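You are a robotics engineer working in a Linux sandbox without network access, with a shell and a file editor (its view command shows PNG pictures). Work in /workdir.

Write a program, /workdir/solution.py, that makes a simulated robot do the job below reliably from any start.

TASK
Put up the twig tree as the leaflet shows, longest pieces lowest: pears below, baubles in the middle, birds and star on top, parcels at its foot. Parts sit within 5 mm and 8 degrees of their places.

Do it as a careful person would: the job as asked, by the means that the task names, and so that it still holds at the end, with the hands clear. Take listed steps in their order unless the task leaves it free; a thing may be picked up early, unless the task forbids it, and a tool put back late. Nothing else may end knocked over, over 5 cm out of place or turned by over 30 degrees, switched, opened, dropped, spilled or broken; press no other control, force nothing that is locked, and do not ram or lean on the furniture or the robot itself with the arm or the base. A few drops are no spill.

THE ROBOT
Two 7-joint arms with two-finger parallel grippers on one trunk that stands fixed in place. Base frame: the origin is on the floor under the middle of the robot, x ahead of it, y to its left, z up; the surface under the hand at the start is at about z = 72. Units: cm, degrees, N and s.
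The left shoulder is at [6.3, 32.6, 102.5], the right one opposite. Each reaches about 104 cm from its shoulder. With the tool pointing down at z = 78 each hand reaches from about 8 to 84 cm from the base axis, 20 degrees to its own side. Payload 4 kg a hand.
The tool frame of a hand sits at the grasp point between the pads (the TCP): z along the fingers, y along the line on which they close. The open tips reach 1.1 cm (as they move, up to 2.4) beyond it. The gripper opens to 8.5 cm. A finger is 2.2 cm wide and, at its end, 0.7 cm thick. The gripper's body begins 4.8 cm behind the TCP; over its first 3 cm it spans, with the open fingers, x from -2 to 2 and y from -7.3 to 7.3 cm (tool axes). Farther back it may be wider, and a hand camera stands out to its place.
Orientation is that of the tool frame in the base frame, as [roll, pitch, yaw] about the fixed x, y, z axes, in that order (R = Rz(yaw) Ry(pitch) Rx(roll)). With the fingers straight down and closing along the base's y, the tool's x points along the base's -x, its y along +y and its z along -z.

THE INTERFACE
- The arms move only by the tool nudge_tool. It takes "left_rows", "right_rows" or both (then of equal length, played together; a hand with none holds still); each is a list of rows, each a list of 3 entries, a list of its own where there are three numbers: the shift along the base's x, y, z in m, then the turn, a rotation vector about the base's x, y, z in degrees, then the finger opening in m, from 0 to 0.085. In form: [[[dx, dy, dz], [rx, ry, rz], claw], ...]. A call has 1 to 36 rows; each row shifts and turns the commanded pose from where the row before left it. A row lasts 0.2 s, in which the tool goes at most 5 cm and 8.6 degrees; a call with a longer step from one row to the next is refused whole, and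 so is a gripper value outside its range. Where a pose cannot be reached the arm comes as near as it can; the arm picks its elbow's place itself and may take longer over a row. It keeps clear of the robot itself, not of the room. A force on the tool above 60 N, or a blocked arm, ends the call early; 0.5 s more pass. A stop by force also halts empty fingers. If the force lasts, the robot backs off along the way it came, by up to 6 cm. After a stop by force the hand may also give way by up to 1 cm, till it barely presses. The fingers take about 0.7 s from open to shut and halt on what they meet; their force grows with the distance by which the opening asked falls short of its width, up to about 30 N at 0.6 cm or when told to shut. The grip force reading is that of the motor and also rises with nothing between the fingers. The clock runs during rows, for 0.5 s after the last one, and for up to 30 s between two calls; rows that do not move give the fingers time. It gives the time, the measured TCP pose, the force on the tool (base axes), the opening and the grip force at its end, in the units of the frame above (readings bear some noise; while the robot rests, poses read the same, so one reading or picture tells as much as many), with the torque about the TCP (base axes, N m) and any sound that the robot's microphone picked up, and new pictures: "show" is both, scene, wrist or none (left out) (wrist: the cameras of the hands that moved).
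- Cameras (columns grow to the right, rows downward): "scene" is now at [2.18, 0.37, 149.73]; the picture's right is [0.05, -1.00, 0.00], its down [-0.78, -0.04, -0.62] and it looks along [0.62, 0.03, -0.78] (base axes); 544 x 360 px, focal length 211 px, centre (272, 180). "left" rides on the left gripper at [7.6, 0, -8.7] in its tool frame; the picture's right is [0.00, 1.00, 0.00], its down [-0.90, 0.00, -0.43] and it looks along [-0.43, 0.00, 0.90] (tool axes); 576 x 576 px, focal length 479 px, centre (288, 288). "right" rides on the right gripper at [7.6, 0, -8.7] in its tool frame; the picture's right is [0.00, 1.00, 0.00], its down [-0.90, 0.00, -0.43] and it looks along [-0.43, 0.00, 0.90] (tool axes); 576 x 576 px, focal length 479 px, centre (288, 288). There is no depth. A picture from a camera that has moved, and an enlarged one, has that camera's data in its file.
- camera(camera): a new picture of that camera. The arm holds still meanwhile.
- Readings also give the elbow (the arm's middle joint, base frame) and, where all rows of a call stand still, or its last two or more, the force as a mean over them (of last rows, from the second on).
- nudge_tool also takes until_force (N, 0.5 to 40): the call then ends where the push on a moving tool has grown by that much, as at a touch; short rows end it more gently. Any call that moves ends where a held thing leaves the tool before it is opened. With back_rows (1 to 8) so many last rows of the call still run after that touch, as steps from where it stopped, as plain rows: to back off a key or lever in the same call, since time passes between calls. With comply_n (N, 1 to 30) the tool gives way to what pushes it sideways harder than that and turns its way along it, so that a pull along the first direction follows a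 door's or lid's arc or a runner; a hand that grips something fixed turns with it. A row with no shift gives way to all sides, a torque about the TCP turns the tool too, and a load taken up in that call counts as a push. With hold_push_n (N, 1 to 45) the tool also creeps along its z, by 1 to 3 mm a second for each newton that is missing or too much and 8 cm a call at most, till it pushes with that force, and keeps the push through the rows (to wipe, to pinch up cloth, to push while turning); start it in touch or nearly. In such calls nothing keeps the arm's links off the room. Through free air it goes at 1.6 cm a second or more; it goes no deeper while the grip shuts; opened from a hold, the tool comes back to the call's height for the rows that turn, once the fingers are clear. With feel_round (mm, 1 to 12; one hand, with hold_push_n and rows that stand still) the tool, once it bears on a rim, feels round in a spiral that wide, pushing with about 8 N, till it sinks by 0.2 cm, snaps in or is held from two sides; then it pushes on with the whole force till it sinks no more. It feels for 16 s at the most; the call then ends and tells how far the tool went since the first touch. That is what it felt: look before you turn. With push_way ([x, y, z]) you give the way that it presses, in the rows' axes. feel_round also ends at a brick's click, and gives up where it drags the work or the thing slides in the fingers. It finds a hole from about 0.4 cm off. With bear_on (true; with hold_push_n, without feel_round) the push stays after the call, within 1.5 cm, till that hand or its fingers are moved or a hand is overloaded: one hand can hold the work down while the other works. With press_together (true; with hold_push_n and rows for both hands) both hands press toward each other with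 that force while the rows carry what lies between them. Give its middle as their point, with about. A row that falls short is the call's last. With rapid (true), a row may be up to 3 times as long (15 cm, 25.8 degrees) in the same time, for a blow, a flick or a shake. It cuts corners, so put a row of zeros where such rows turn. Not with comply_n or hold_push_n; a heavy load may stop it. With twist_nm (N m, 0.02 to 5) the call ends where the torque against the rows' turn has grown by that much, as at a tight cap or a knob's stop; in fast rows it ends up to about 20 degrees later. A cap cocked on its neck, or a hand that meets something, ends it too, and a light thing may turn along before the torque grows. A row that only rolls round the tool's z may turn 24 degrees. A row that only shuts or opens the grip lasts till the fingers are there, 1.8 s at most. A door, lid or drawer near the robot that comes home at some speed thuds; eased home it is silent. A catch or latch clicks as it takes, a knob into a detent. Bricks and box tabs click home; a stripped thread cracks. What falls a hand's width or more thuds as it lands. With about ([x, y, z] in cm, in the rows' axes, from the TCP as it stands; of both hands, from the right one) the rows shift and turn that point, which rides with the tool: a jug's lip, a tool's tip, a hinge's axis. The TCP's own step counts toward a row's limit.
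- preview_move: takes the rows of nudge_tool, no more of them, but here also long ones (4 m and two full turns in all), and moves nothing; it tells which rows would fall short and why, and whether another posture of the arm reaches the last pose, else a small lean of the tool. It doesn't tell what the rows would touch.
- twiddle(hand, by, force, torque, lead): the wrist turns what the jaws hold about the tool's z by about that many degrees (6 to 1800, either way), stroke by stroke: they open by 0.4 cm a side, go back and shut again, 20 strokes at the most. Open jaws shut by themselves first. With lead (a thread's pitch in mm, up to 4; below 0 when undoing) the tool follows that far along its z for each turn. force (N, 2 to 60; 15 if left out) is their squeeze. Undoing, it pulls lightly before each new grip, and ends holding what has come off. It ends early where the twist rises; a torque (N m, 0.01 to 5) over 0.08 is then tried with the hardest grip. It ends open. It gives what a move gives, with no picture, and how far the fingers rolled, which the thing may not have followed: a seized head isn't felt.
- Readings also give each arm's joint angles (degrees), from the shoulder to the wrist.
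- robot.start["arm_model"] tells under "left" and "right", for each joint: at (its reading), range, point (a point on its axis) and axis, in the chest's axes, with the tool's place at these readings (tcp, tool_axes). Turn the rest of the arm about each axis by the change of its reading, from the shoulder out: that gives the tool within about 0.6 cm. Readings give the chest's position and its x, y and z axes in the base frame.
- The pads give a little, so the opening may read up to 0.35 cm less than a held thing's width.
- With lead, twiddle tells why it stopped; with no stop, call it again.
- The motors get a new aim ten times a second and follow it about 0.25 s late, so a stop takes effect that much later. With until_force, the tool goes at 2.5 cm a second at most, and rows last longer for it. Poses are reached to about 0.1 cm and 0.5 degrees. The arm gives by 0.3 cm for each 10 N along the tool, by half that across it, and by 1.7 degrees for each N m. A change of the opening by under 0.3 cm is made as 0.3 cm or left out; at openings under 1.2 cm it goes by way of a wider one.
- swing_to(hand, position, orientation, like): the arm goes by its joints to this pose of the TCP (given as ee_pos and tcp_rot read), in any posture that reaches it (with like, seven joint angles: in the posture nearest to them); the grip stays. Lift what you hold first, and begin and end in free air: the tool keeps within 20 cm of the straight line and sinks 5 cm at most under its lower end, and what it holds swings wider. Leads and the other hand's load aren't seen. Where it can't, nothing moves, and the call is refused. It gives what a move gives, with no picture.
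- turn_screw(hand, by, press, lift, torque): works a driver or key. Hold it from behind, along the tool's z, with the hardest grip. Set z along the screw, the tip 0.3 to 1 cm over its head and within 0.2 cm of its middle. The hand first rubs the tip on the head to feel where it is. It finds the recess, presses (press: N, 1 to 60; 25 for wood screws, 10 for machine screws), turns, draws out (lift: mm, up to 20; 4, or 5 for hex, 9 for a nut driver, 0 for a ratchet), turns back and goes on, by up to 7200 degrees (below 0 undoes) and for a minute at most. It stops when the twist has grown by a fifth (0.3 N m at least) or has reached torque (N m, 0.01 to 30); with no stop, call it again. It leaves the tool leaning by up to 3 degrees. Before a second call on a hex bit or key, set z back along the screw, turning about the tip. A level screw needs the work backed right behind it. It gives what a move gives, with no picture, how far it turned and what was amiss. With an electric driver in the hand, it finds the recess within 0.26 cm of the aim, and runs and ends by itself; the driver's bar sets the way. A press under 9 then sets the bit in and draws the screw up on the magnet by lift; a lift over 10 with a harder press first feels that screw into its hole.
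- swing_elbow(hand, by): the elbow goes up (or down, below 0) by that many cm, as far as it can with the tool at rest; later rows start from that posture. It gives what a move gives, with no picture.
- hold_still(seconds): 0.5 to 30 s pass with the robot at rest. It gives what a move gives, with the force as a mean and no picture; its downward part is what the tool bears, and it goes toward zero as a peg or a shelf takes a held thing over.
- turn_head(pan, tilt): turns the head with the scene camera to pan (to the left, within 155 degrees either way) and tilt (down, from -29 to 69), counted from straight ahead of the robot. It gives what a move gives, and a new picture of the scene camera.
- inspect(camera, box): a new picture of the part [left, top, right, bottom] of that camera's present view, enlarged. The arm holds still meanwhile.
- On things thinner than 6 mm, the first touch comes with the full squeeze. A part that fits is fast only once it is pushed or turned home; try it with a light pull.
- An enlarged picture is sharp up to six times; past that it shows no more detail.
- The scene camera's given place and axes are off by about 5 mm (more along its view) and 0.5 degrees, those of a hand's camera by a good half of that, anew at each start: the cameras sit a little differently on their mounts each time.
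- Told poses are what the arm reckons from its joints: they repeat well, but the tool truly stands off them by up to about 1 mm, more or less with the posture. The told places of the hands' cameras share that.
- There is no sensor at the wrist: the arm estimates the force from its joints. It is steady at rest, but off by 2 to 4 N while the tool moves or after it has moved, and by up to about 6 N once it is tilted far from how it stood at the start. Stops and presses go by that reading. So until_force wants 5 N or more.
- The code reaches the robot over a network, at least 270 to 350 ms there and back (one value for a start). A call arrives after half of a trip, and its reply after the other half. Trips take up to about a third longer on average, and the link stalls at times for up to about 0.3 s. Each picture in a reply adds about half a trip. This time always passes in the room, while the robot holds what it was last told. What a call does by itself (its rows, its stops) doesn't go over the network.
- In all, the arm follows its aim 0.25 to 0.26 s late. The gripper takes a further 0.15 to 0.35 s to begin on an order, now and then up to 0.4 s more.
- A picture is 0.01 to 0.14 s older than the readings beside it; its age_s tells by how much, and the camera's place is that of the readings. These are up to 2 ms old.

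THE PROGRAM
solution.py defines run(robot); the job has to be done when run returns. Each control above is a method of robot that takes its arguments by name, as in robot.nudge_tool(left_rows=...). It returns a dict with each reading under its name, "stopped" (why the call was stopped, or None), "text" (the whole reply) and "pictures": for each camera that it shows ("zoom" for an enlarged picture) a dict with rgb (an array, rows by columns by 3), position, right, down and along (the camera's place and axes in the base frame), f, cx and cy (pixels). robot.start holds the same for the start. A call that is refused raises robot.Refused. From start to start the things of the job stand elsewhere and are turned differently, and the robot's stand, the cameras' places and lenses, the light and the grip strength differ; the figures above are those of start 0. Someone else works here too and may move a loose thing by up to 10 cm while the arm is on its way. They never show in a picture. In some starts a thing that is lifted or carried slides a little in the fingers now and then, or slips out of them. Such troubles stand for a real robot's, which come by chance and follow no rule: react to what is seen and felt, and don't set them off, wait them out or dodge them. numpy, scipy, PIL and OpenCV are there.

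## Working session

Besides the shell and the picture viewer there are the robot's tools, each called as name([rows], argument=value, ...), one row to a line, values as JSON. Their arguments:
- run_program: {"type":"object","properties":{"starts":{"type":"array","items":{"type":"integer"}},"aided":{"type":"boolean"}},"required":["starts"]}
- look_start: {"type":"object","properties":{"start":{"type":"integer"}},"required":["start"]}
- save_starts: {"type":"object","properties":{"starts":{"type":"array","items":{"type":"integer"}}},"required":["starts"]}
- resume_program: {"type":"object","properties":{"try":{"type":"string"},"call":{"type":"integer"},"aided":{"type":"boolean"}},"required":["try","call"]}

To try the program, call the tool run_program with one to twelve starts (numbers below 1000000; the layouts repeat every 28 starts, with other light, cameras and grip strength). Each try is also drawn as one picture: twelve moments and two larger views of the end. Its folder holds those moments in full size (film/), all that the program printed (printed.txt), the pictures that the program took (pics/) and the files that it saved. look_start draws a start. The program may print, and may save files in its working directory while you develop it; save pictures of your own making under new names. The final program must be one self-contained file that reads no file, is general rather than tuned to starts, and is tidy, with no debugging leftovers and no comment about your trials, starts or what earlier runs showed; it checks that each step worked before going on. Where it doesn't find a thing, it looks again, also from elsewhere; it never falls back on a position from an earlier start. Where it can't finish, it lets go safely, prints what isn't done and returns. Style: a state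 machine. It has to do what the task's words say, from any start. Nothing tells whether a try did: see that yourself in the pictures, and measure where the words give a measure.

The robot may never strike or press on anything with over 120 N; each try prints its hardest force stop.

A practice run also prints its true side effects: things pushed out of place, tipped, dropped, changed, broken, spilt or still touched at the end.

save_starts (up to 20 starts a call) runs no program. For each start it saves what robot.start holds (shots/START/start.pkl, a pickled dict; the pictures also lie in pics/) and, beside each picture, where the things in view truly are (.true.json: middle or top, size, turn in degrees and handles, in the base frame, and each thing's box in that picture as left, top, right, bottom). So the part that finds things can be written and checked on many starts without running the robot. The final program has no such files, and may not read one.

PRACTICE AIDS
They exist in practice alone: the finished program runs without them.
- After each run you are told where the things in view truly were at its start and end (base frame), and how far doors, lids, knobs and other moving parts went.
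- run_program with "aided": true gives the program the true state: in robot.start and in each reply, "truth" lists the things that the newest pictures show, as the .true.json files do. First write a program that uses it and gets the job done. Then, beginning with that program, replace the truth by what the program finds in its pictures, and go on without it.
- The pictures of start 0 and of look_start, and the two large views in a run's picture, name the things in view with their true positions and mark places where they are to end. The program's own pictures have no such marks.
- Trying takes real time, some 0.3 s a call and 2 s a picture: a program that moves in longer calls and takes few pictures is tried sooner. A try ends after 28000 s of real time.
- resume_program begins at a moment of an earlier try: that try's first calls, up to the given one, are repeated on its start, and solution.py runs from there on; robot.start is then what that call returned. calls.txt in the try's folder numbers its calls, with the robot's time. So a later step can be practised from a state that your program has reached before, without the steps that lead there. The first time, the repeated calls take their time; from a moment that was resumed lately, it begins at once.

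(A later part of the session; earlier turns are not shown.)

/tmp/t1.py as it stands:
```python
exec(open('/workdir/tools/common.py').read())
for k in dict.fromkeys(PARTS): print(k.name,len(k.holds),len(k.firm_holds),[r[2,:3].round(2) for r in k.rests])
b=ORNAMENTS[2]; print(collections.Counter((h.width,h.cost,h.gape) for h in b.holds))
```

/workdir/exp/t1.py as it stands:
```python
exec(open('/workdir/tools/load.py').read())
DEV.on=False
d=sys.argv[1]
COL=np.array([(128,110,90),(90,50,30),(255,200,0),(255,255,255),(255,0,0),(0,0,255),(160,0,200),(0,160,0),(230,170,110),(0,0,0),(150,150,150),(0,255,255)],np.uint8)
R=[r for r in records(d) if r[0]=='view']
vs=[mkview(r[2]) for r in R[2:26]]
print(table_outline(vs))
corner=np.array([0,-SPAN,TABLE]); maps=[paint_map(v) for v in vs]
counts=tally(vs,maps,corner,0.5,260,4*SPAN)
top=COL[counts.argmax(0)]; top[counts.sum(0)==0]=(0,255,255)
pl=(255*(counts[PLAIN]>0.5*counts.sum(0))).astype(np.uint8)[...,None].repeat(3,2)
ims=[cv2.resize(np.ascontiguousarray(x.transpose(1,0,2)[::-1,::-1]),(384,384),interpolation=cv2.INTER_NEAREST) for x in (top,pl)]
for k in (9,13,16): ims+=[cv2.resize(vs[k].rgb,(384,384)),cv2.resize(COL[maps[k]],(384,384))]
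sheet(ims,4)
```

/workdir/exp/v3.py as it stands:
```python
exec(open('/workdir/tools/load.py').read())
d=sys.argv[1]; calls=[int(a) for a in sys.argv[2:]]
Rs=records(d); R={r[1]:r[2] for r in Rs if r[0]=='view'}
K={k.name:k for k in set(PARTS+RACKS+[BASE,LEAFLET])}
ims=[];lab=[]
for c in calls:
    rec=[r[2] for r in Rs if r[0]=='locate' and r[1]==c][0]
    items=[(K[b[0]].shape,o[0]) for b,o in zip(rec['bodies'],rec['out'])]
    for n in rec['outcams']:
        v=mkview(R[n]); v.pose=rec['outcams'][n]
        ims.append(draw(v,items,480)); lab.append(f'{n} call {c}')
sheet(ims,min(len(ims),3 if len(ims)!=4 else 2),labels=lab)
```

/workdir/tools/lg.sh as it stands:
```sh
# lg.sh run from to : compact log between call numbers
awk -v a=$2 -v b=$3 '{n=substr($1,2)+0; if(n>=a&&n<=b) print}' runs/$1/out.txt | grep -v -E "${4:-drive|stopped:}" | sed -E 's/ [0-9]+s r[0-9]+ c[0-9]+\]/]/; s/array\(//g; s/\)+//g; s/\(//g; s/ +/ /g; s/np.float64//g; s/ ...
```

View /workdir/view/b.png

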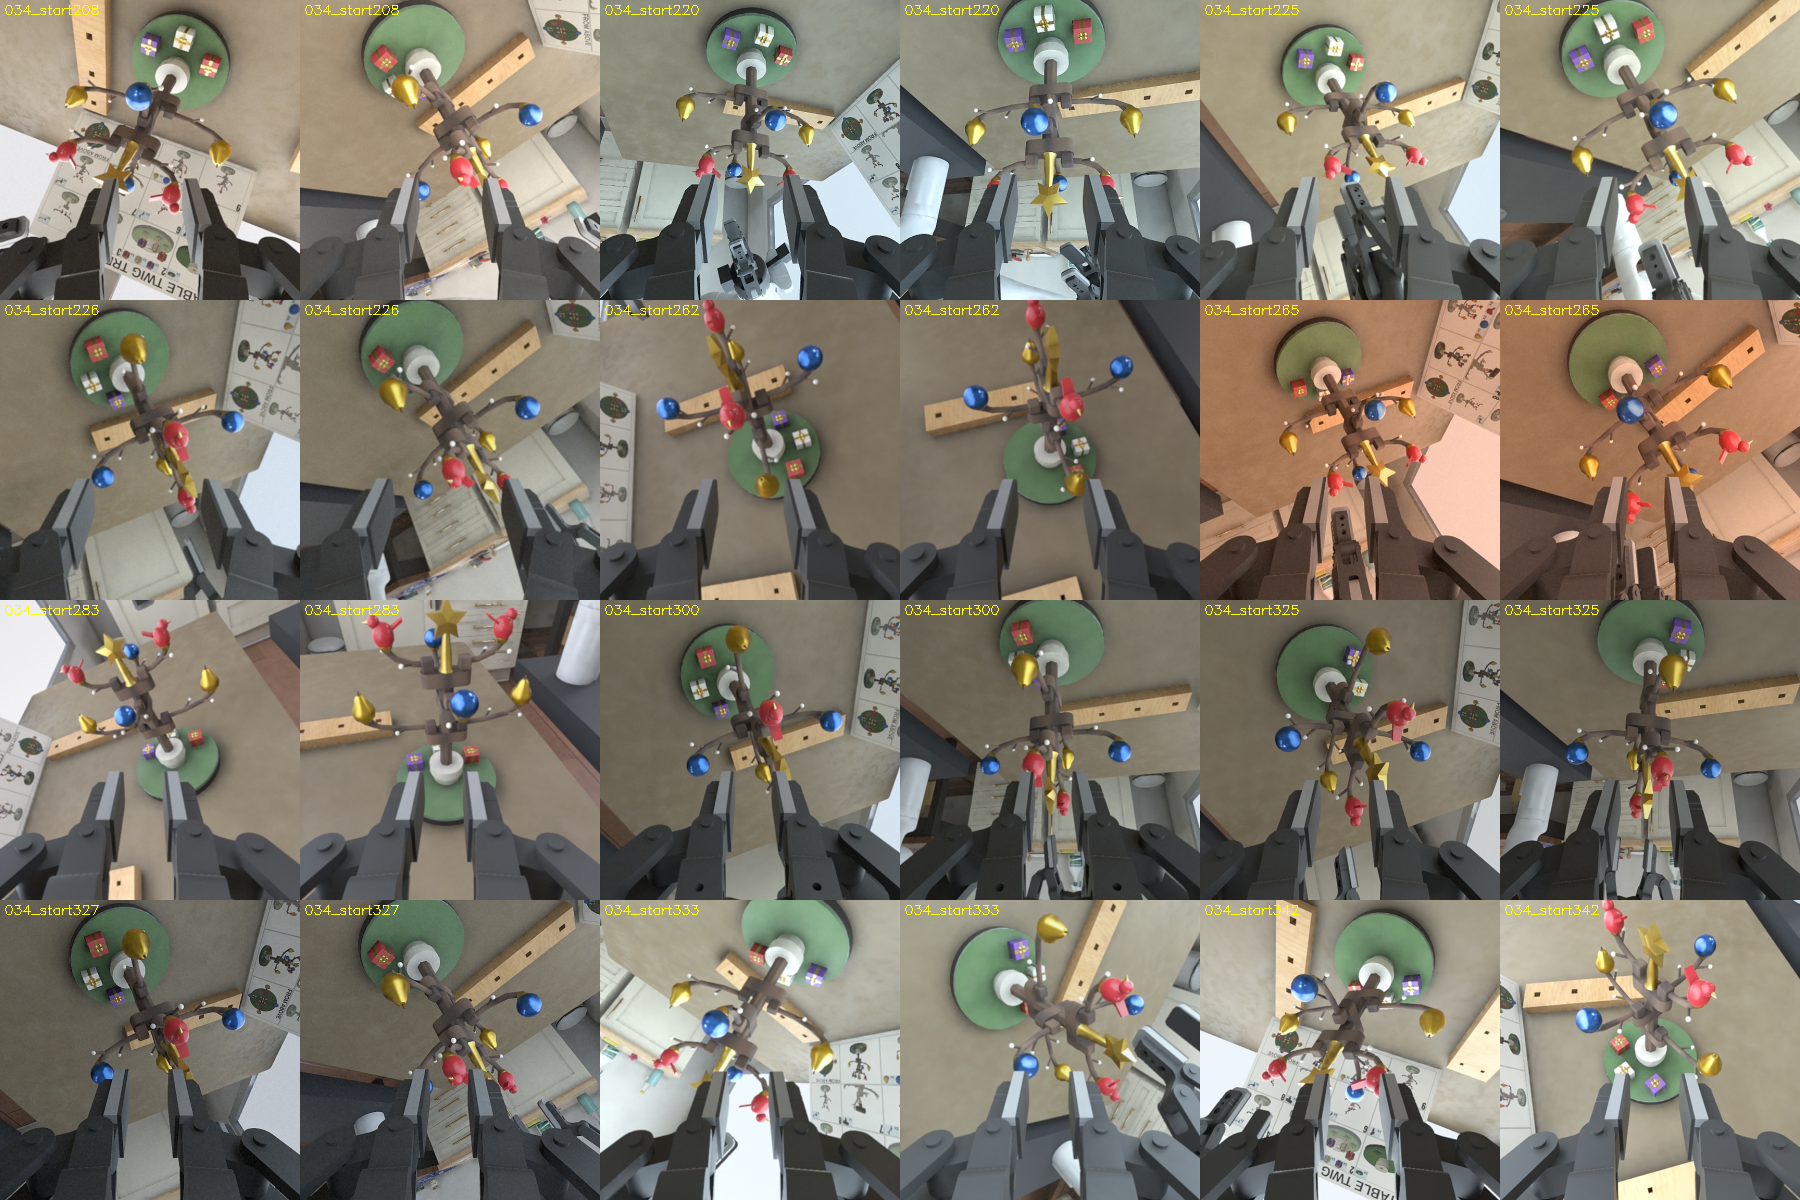

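```bash
cd /workdir; bash tools/lg.sh 034_start342 504 530 | cut -c1-210; sed -n '/^class Step/,/^def leaflet_steps/p' src/b_kit.py; python3 exp/t1.py 034_start333
```

```text
[508] loc 0.0s | bird v196:0.82/85 [.05 -.08 -.06 -0.0 -0.1 -1.3]
[510] grip right bird 2.1 2.08 [1.6 -4.4 0.1]
[511] == CARRY bird
[511] == SEAT bird
[513] loc 0.2s | bird v197:0.75/73 [-.06 .05 .05 7.0 5.3 -5.8] | short branch v197:0.80/94 [.01 .03 .01 0.1 0.0 -0.3]
[517] loc 0.5s | bird v198:0.67/69 v199:0.91/48 [-.11 -.09 .10 -2.7 -0.6 -6.6] | short branch v198:0.78/76 v199:0.85/145 [.06 -.02 -.06 0.2 1.0 0.1] cam[-.00 -.10 .02 0.2 -0.0 -0.0]
[517] hover [-0.3 0.02 0.28 -2.96 -0.7 -6.79]
[520] loc 0.1s | bird v200:0.63/71 v201:0.86/53 [.04 -.07 .01 -1.0 -2.4 -2.1] | short branch v200:0.69/93 v201:0.84/144 [-.04 -.02 .11 0.1 1.0 0.1] cam[-.00 -.07 -.00 0.1 0.0 -0.0]
[520] hover [-0.04 -0. -0.06 -0.75 -2.23 -2.53]
[523] loc 0.1s | bird v202:0.62/70 v203:0.77/55 [.01 -.07 .00 -0.6 -0.1 -1.7] | short branch v202:0.68/103 v203:0.84/144 [-.07 .03 .08 0.1 1.0 0.0] cam[-.01 -.06 .00 0.1 0.0 -0.0]
[523] hover [0.06 -0.03 0. -0.69 -0.18 -1.43]
[524] push None [-0. -0.04 -0.02 -0.1 -0.11 -0.14] [-0.3 -1.6 0.2]
[526] loc 0.9s | bird v204:0.69/72 v205:0.92/54 [.04 -.09 .00 -1.9 -2.9 -4.0] | short branch v204:0.60/68 v205:0.76/103 [-.12 .01 .01 0.2 1.4 0.0] cam[-.01 -.03 .03 0.1 0.0 0.0]
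[530] == VERIFY bird
[530] loc 0.1s | bird v206:0.83/82 v207:0.90/79 [-.04 .01 .03 2.0 3.9 -1.8] | short branch v206:0.65/65 v207:0.69/96 [-.01 -.02 .09 0.5 0.3 0.1] cam[.01 -.06 -.02 0.1 0.0 0.0]
[530] SITS bird [-0.02 0. 0.03 0.1 0.92 -5.99]
[530] == CHOOSE bird
[530] options [1.6]
[530] == PICK_UP bird
[530] pick bird [64.92 -37.62 72. ] 1.6 right 2.1 3.5 [0. 0. -1.]
class Step:
    """A place for a part, `offset` from the part of its parent step; the joint is `depth` deep.
    Steps of the same stage may be taken in any order. `part` is the thing that sits there."""

    def __init__(self, stage, kind, parent=None, offset=None, depth=0.0):
        self.stage, self.kind, self.parent, self.offset, self.depth = stage, kind, parent, offset, depth
        self.part, self.sound = None, True

    @property
    def place(self):
        return levelled((self.parent.part.pose if self.parent.part else self.parent.place) @ self.offset)

    @property
    def hover(self):
        return shifted(self.place, (self.depth + 0.6) * EZ)

    def takes(self, place):
        """Whether a part at this pose sits in its place. A round ornament whose middle is right is on its spike."""
        middle = pose(self.kind.shape.centre * EZ)
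        off, askew = gap(self.kind.like(place, self.place) @ middle, self.place @ middle)
        return off < 0.42 and (askew < 7.5 or not self.kind.folds)


def leaflet_steps():
[[ 25.  -54.5]
 [100.   66.5]]
```

View /workdir/view/a.png

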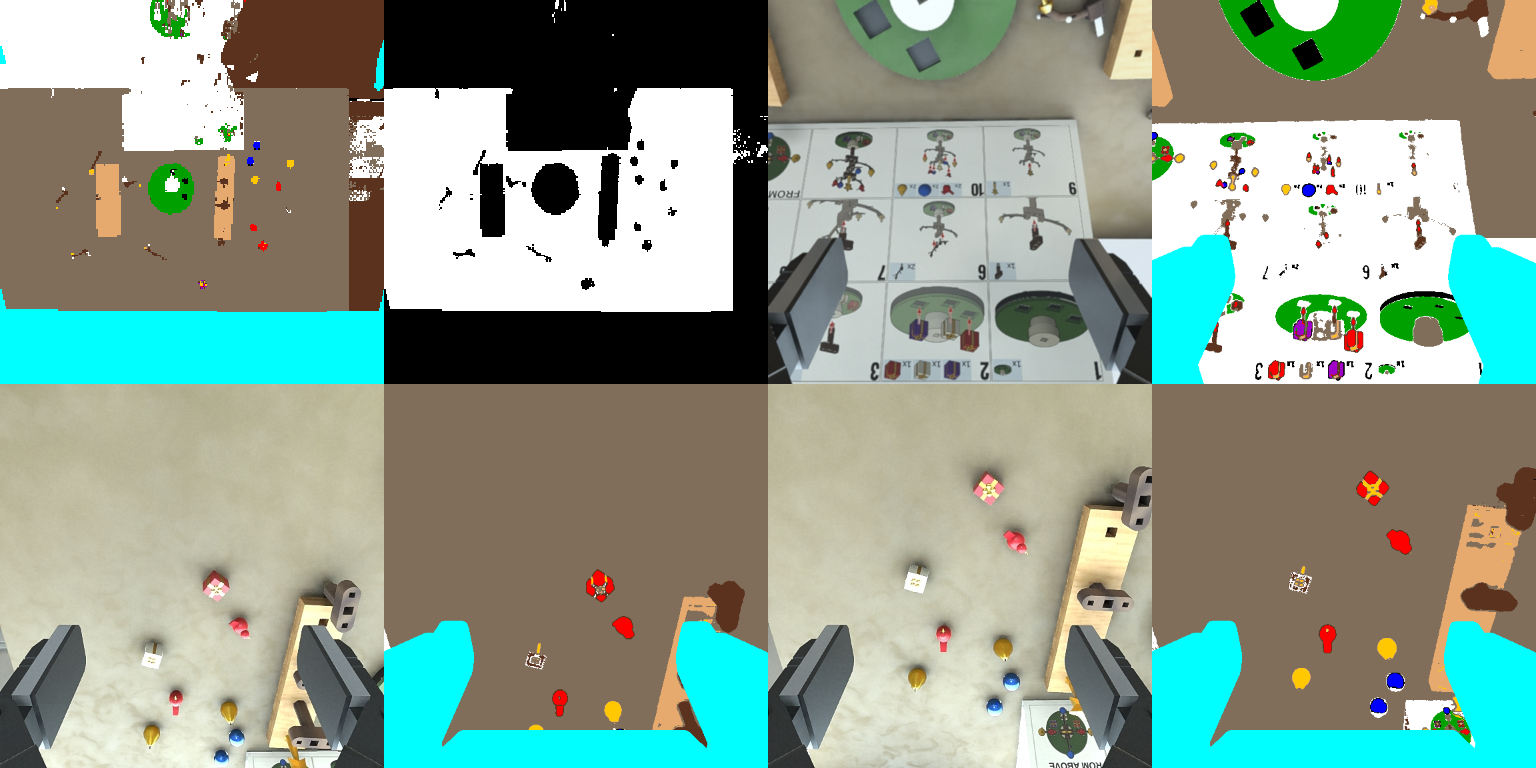

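```bash
cd /workdir; grep -E "fingers|sight|offsets" runs/034_start333/out.txt | cut -c1-200; bash tools/lg.sh 034_start333 90 146 | grep -E "branch" | grep loc | cut -c1-150; python3 - <<'E'
import glob,re,numpy as np
for key in ('SITS bird','INSPECT bird True'):
    v=[]
    for f in glob.glob('/workdir/runs/0[23]*/out.txt'):
        for l in open(f):
            if key in l:
                x=np.array(l.split(key)[1].strip().strip('[]').split(),float); v.append(round(x[5],1))
    print(key,len(v),np.std(v).round(2),sorted(v)[:6],sorted(v)[-6:])
E
python3 exp/v3.py 034_start342 508 513 517 523 526 530
```

```text
[4 9s r10 c2] fingers left 0.899444580078125 1 [ 0.1   0.17  0.15 -0.04 -0.15 -0.08]
[7 13s r15 c2] fingers right 0.9611775279045105 1 [ 0.03 -0.01 -0.52 -0.01 -0.04 -0.05]
[77 142s r181 c7] sight left [0.3  0.92 0.79 0.85 0.95] [ 0.07  0.15  0.29 -0.08 -0.14 -0.56] [65.25  6.94 71.77] 0.7967773675918579
[90 173s r216 c8] sight right [0.87 0.94 0.83 0.86 0.97] [ 0.04  0.01 -0.47 -0.01 -0.09 -0.17] [65.08  7.11 71.96] 0.9585145115852356
[90 173s r216 c8] offsets [array([-0.08,  0.08,  0.23]), array([ 0.08, -0.08,  0.04])] [26.657237508819595, 26.235392795048806]
[98] loc 1.1s | long branch v38:0.72/122 v36:0.42/91 v37:0.76/95 v39:0.79/110 [-.09 -.06 .19 0.1 0.2 -0.5]
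[98] loc 0.0s | medium branch v36:0.67/128 v37:0.65/91 [.10 -.15 .03 -2.0 -0.6 -0.4]
[98] loc 1.1s | medium branch v36:0.53/106 v37:0.49/126 v39:0.66/146 v38:0.62/129 [-.08 -.05 -.13 2.8 -1.5 -2.1]
[107] loc 0.1s | branch rack v42:0.90/203 v41:0.92/230 v43:0.91/202 v40:0.82/227 [.06 .19 .16 0.4 -0.5 -0.1]
[107] loc 0.5s | long branch v43:0.68/93 v42:0.73/98 v41:0.75/57 v40:0.14/55 [-.14 .26 -.03 0.0 0.1 -0.2]
[107] loc 0.6s | medium branch v43:0.60/97 v42:0.55/103 v41:0.60/90 v40:0.68/82 [.20 .31 -.01 0.0 -0.9 -0.4]
[107] loc 0.7s | short branch v43:0.62/142 v42:0.51/135 v40:0.56/135 v41:0.59/138 [.13 .05 -.11 -0.6 -0.1 -0.0]
[117] loc 1.2s | long branch v45:0.67/127 v44:0.69/132 v46:0.44/127 v47:0.41/125 [-.08 -.12 -.05 0.0 -1.1 1.3]
[125] loc 1.3s | short branch v48:0.63/137 v49:0.59/143 v50:0.66/141 v51:0.40/139 [-.07 -.12 -.05 3.3 -0.8 9.7]
[134] loc 0.1s | branch rack v53:0.78/181 v52:0.91/163 v55:0.85/157 v54:0.91/147 [-.14 .02 .09 0.1 0.2 0.0]
[134] loc 0.1s | long branch v55:0.77/119 v53:0.68/122 v54:0.70/119 v52:0.72/99 [-.03 -.16 .02 0.1 0.4 -0.1]
[134] loc 1.0s | medium branch v52:0.70/134 v54:0.53/132 v53:0.55/144 v55:0.60/128 [-.15 -.07 .01 0.6 0.7 0.6]
[134] loc 0.6s | short branch v53:0.60/125 v55:0.35/70 v54:0.48/75 [.04 .08 -.18 0.3 1.0 0.1]
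[134] loc 0.7s | medium branch v55:0.68/149 v54:0.64/132 v53:0.55/99 [-.07 .10 .14 0.3 -0.2 -0.4]
[145] loc 0.1s | branch rack v56:0.91/223 v57:0.81/209 v59:0.76/223 v58:0.89/230 [-.04 -.13 .00 0.1 -0.1 -0.0]
[145] loc 1.2s | long branch v56:0.34/114 v57:0.62/114 v59:0.63/118 v58:0.74/118 [.12 .02 .00 0.0 -0.0 -0.1]
[145] loc 0.8s | medium branch v58:0.77/87 v59:0.68/93 v56:0.59/104 v57:0.57/92 [.11 -.09 -.04 -0.4 -0.5 -0.2]
[145] loc 0.4s | short branch v56:0.77/92 v57:0.56/44 [-.00 -.09 -.05 -0.6 -1.1 2.2]
[145] loc 1.0s | medium branch v56:0.43/124 v57:0.46/126 v59:0.64/145 v58:0.65/147 [.09 -.07 -.05 -1.9 0.3 0.8]
SITS bird 110 1.08 [np.float64(-6.0), np.float64(-5.7), np.float64(-4.5), np.float64(-2.3), np.float64(-1.5), np.float64(-1.4)] [np.float64(0.9), np.float64(1.0), np.float64(1.0), np.float64(1.4), np.float64(1.7), np.float64(1.7)]
INSPECT bird True 111 1.67 [np.float64(-9.6), np.float64(-7.9), np.float64(-6.1), np.float64(-3.5), np.float64(-2.6), np.float64(-1.6)] [np.float64(1.5), np.float64(1.6), np.float64(2.0), np.float64(2.4), np.float64(3.8), np.float64(4.1)]
```

View /workdir/view/a.png

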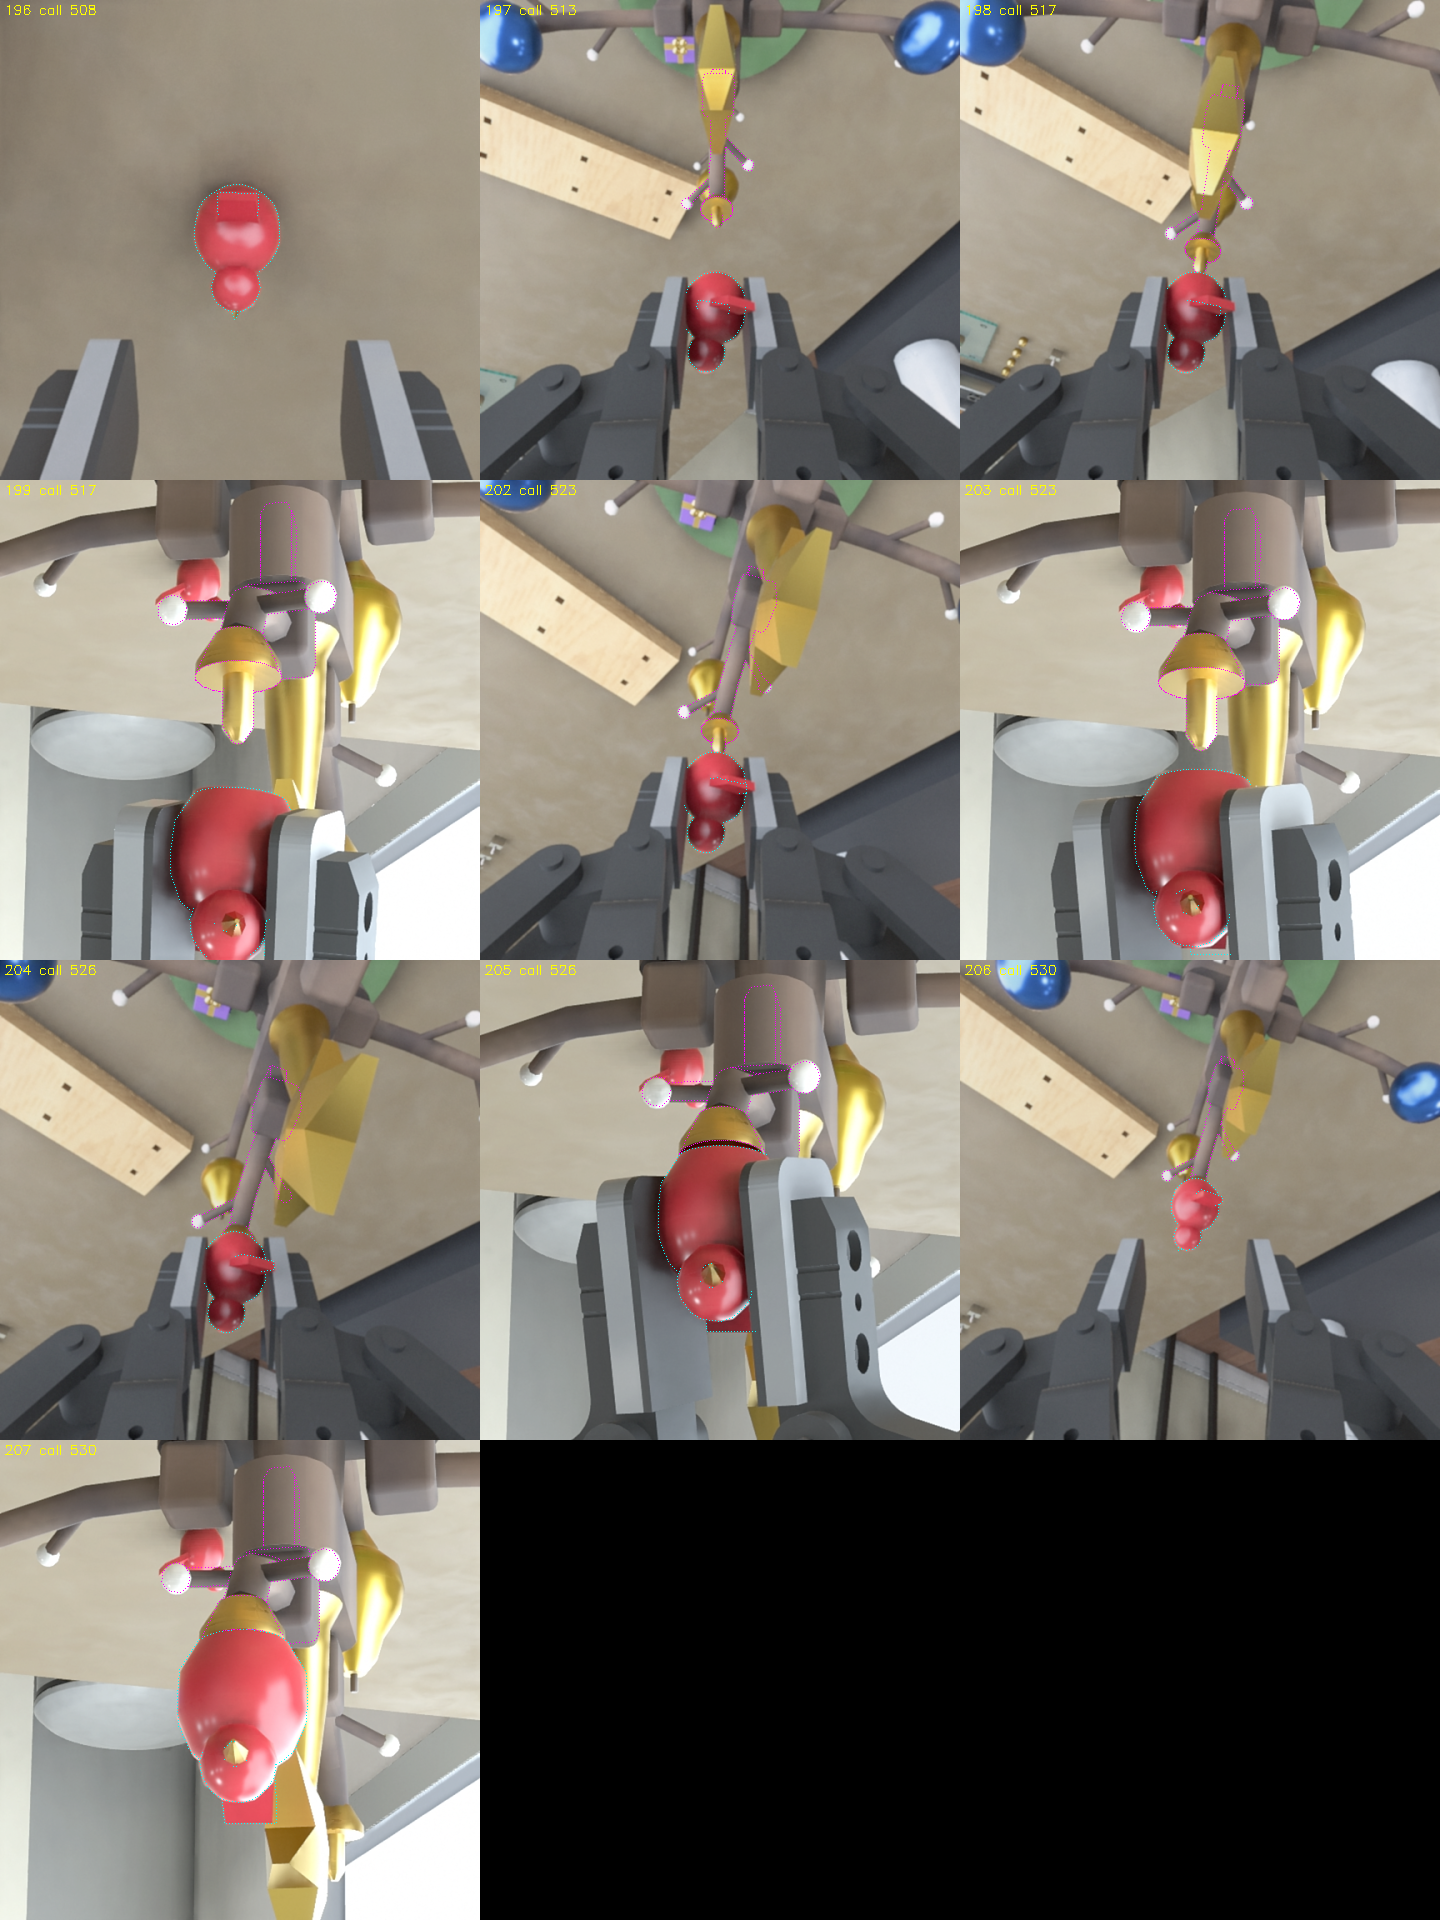

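```bash
cd /workdir; sed -n '/^class Body/,$p' src/c_fit.py; grep -E "INSPECT bird True.*-(9.6|7.9)" runs/0[23]*/out.txt | cut -c1-140; grep -h "sight " runs/0[23]*/out.txt | sed -E 's/.*sight //' | python3 -c "
import sys,re,numpy as np
R=[]
for l in sys.stdin:
    g=re.findall(r'\[([^]]*)\]',l); h=np.array(g[0].split(),float); m=np.array(g[1].split(),float); p=np.array(g[2].split(),float); R.append((h.min(),h.mean(),float(l.split()[-1]),p[2]-72,*m))
R=np.array(R); np.set_printoptions(precision=2,suppress=True,linewidth=150); print(len(R),R.std(0)); print(R[np.argsort(R[:,0])[:8]]); print(R[np.argsort(R[:,2])[:6]])"
```

```text
class Body:
    """A shape with a pose to be fitted to these views. `slack` gives how far it may lie from its first pose:
    cm along, then degrees about, the `axes` (those of the base frame if left out) through the `pivot`.
    A fit leaves in `hits`, for each view, how well each point of the outline is confirmed."""

    def __init__(self, shape, place, views, slack=FREE, axes=np.eye(3), pivot=None):
        self.shape, self.pose, self.first, self.views = shape, place, place, list(views)
        self.pivot = shape.centre if pivot is None else np.asarray(pivot, float)
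        self.sway = np.kron(np.eye(2), axes) * np.r_[slack[:3], np.radians(slack[3:])]
        self.prior = np.linalg.inv(self.sway @ self.sway.T)
        self.hits = {}

    @property
    def seen(self):
        return sum(map(len, self.hits.values()))

    @property
    def score(self):
        """The share of the outline that is confirmed."""
        return float(sum(hits.sum() for hits in self.hits.values()) / max(self.seen, 1))

    @property
    def evidence(self):
        return (self.score - 0.35) * self.seen - 2 * np.log1p(self.drift() @ self.prior @ self.drift())

    def drift(self):
        return np.r_[apply(self.pose, self.pivot) - apply(self.first, self.pivot),
                     cv2.Rodrigues(self.pose[:3, :3] @ self.first[:3, :3].T)[0][:, 0]]

    def move(self, step):
        rot, centre = cv2.Rodrigues(step[3:].copy())[0], apply(self.pose, self.pivot)
        self.pose = pose(centre + step[:3] - rot @ centre, rot) @ self.pose

    def outline(self, view, count, others):
        scale = view.scale(apply(self.pose, self.shape.centre))
        return Outline(self.shape, self.pose, view, np.clip(scale * self.shape.radius * 7 / count, 2.0, 10.0), others)


def surroundings(body, bodies, others):
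    return [(other.shape, other.pose) for other in bodies if other is not body] + list(others)


def fit(bodies, reaches=(0.5, 0.25, 0.12, 0.06), others=(), loose=(), count=120):
    """Moves the bodies till their outlines lie on the pictures' edges, searching `reaches` cm wide in turn.

    `loose` lists (views, slack): groups of views whose camera may shift and turn by so much, together.
    Returns the correction found for each group.
    """
    size = 6 * (len(bodies) + len(loose))
    group = {id(view): k for k, (members, _) in enumerate(loose) for view in members}
    corrections = [np.eye(4) for _ in loose]
    for reach in reaches:
        sights = []
        for b, body in enumerate(bodies):
            for view in body.views:
                scale = view.scale(apply(body.pose, body.shape.centre))
                outline = body.outline(view, count, surroundings(body, bodies, others))
                if len(outline.points) > 3:
                    pixels = view.project(apply(body.pose, outline.points))
                    width = max(reach * scale, 2.5)
                    offsets, strengths = find_edges(view, pixels, outline.normals, width)
                    found = (pixels * outline.normals).sum(1)[:, None] + offsets
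                    sights.append((b, view, outline, found, strengths, width, scale))
        for narrowing in (0.8, 0.55, 0.4, 0.3):
            normal, pull = np.zeros((size, size)), np.zeros(size)
            for b, view, outline, found, strengths, width, scale in sights:
                body, rot = bodies[b], view.pose[:3, :3]
                world = apply(body.pose, outline.points)
                local = view.local(world)
                flat = local[:, :2] / local[:, 2:]
                misses = found - ((view.centre + view.f * flat) * outline.normals).sum(1)[:, None]
                trust = strengths / (1 + (misses / (width * narrowing)) ** 2) ** 2
                pick = np.arange(len(world)), trust.argmax(1)
                weight = trust[pick] / (width * 0.6) ** 2
                slope = np.column_stack([outline.normals, -(flat * outline.normals).sum(1)]) * view.f / local[:, 2:]
                rows = np.zeros((len(world), size))
                rows[:, 6 * b:6 * b + 3] = slope @ rot.T
                rows[:, 6 * b + 3:6 * b + 6] = np.cross(world - apply(body.pose, body.pivot), slope @ rot.T)
                if id(view) in group:
                    c = 6 * (len(bodies) + group[id(view)])
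                    rows[:, c:c + 6] = -np.hstack([slope, np.cross(local, slope)])
                normal += rows.T @ (rows * weight[:, None])
                pull += rows.T @ (weight * misses[pick])
            priors = [(body.prior, body.drift()) for body in bodies]
            priors += [(np.diag(np.r_[slack[:3], np.radians(slack[3:])] ** -2.0),
                        np.r_[t[:3, 3], cv2.Rodrigues(t[:3, :3])[0][:, 0]])
                       for (_, slack), t in zip(loose, corrections)]
            for k, (prior, drift) in enumerate(priors):
                normal[6 * k:6 * k + 6, 6 * k:6 * k + 6] += prior
                pull[6 * k:6 * k + 6] -= prior @ drift
            steps = np.linalg.solve(normal, pull).reshape(-1, 6)
            for body, step in zip(bodies, steps):
                body.move(step)
            for k, step in enumerate(steps[len(bodies):]):
                change = pose(step[:3], cv2.Rodrigues(step[3:].copy())[0])
                corrections[k] = corrections[k] @ change
                for view in loose[k][0]:
                    view.pose = view.pose @ change
    for b, body in enumerate(bodies):
        body.hits = {}
        for _, view, outline, found, strengths, width, scale in (sight for sight in sights if sight[0] == b):
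            misses = found - (view.project(apply(body.pose, outline.points)) * outline.normals).sum(1)[:, None]
            body.hits[view] = (strengths * (np.abs(misses) < max(1.2, 0.035 * scale))).max(1)
    return corrections


def scan(body, views, others, sweep):
    """Steps, up to `sweep` times the body's slack, that bring its outline near edges which run the same way.
    The best three that differ are returned."""
    def agreement(steps, tolerance):
        rots, total = Rotation.from_rotvec(steps[:, 3:]).as_matrix(), np.zeros(len(steps))
        for view, arms, bins in sights:
            window = (2 * int(np.clip(tolerance * view.scale(centre) / 2, 1, 8)) + 1,) * 2
            near = np.array([cv2.blur(cv2.dilate(layer, np.ones(window)), window) for layer in view.ridges])
            pixels = view.project(arms @ rots.transpose(0, 2, 1) + (centre + steps[:, :3])[:, None]) / 2 + 0.5
            columns, rows = np.clip(pixels, 0, view.size // 2 - 1).astype(int).transpose(2, 0, 1)
            total += near[bins, rows, columns].sum(1)
        return total

    centre, sights, rng = apply(body.pose, body.pivot), [], np.random.default_rng(0)
    for view in views:
        outline = body.outline(view, 80, others)
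        bins = np.round(np.arctan2(outline.normals[:, 1], outline.normals[:, 0]) / np.pi * 8).astype(int) % 8
        sights.append((view, apply(body.pose, outline.points) - centre, bins))
    steps = np.zeros((1, 6))
    for share, tolerance in ((0.6, 0.16), (0.2, 0.11), (0.07, 0.07)):
        tried = steps[:, None] + rng.normal(size=(len(steps), 2400 // len(steps), 6)) @ body.sway.T * sweep * share
        tried = tried.reshape(-1, 6)
        tried, steps = tried[np.argsort(-agreement(tried, tolerance))], []
        while len(tried) and len(steps) < 16:
            steps.append(tried[0])
            tried = tried[np.linalg.norm((tried - tried[0]) * np.repeat([1, 0.6 * body.shape.radius], 3), axis=1) > 0.2]
        steps = np.array(steps)
    return steps[:3]


def locate(bodies, others=(), loose=(), sweep=3.0):
    """Fits the bodies together, the `loose` views giving way a little. A body that fits poorly in some view
    is scanned for, and fitted again from the likely places."""
    def attempt(reaches):
        fit(bodies, reaches, others, [([view], VIEW_SLACK) for view in loose])
        evidence = sum(body.evidence for body in bodies)
        return evidence, [(body.pose, body.hits) for body in bodies], [view.pose for view in loose]

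    def restore(state):
        for body, (place, hits) in zip(bodies, state[1]):
            body.pose, body.hits = place, hits
        for view, place in zip(loose, state[2]):
            view.pose = place

    first = 0, [(body.pose, {}) for body in bodies], [view.pose for view in loose]
    best = attempt((0.3, 0.15, 0.08, 0.05))
    for start in (first, None):
        for body in bodies:
            restore(best)
            if min((hits.mean() for hits in body.hits.values() if len(hits) > 15), default=1) > WELL_FITTED:
                continue
            begin = start or best
            restore(begin)
            for step in scan(body, body.views, surroundings(body, bodies, others), sweep / (1 if start else 2)):
                restore(begin)
                body.move(step)
                best = max(best, attempt((0.2, 0.1, 0.05)), key=lambda state: state[0])
    restore(best)
runs/034_start333/out.txt:[956 1998s r2831 c309] INSPECT bird True [-0.04 -0.01  0.02  0.22  0.41 -7.91]
runs/034_start333/out.txt:[964 2015s r2846 c312] INSPECT bird True [-0.03 -0.01  0.01 -0.87  0.97 -9.64]
116 [0.14 0.04 0.1  0.07 0.17 0.17 0.37 0.19 0.21 0.23]
[[ 0.22  0.6   0.96 -0.1  -0.05 -0.13 -0.02  0.03 -0.05 -0.05]
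 [ 0.23  0.74  0.77 -0.2  -0.39  0.1   0.93 -0.03  0.14  0.01]
 [ 0.23  0.74  0.54  0.18  0.11  0.19 -0.29  0.03 -0.55  1.02]
 [ 0.28  0.75  0.92  0.05  0.24  0.22 -0.01 -0.25 -0.14  0.18]
 [ 0.3   0.76  0.8  -0.23  0.07  0.15  0.29 -0.08 -0.14 -0.56]
 [ 0.31  0.7   0.91 -0.08  0.11  0.27  0.78  0.05 -0.23  0.18]
 [ 0.34  0.76  0.65  0.1   0.12  0.09 -0.64  0.01  0.02 -0.42]
 [ 0.38  0.76  0.86 -0.22 -0.07  0.18 -0.17 -0.05  0.19 -0.41]]
[[ 0.82  0.89  0.42  0.13  0.06  0.24 -0.47  0.18  0.19 -0.28]
 [ 0.23  0.74  0.54  0.18  0.11  0.19 -0.29  0.03 -0.55  1.02]
 [ 0.83  0.9   0.56 -0.22  0.17  0.24  0.22  0.19 -0.07  0.09]
 [ 0.78  0.84  0.6  -0.04  0.01 -0.1   0.1   0.03 -0.24  0.12]
 [ 0.34  0.76  0.65  0.1   0.12  0.09 -0.64  0.01  0.02 -0.42]
 [ 0.82  0.88  0.67  0.07 -0.16  0.11 -0.16  0.06  0.03  0.35]]
```

```bash
cd /workdir; ls; wc -l src/*.py; ls exp tools
```

```text
exp
pics
runs
shots
solution.py
src
src_018
start0
tools
view
   238 src/a_geom.py
   375 src/b_kit.py
   310 src/c_fit.py
   303 src/d_find.py
   268 src/e_arm.py
   138 src/f_route.py
   101 src/g_scene.py
   335 src/h_plan.py
   464 src/i_work.py
   253 src/j_job.py
  2785 total
exp:
c1.py
cal_015_start1.pkl
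cal_015_start10.pkl
cal_015_start14.pkl
cal_015_start24.pkl
cal_016_start16.pkl
cal_016_start19.pkl
cal_016_start24.pkl
cal_016_start6.pkl
d0.py
d1.py
d2.py
d3.py
d4.py
d5.py
d6.py
e1.py
e2.py
e3.py
e4.py
e5.py
e6.py
h.py
hard.py
i1.py
lib0.py
m.py
m1.py
noway.py
p1.py
p2.py
rests.py
settle.py
t1.py
t10.py
t11.py
t12.py
t13.py
t14.py
t2.py
t3.py
t4.py
t5.py
t6.py
t7.py
t8.py
t9.py
t9cache.py
v1.py
v2.py
v3.py
v4.py
v5.py
w1.py
w2.py
w3.py
w4.py
w5.py
x1.py
x2.py

tools:
all.sh
build.py
common.py
detect.py
dev.py
dls.py
drop.py
drop2.py
edit.py
endviews.py
fake.py
fitbase.py
fitbase2.py
fitbr.py
fitbr2.py
fitfing.py
fitrest.py
fitstar.py
gripgrid.py
inject.py
lg.sh
lint.py
load.py
mont.py
plantest.py
shapefit.py
showlog.py
stats.py
surveys.py
train.py
tri1.py
worlds.py
```

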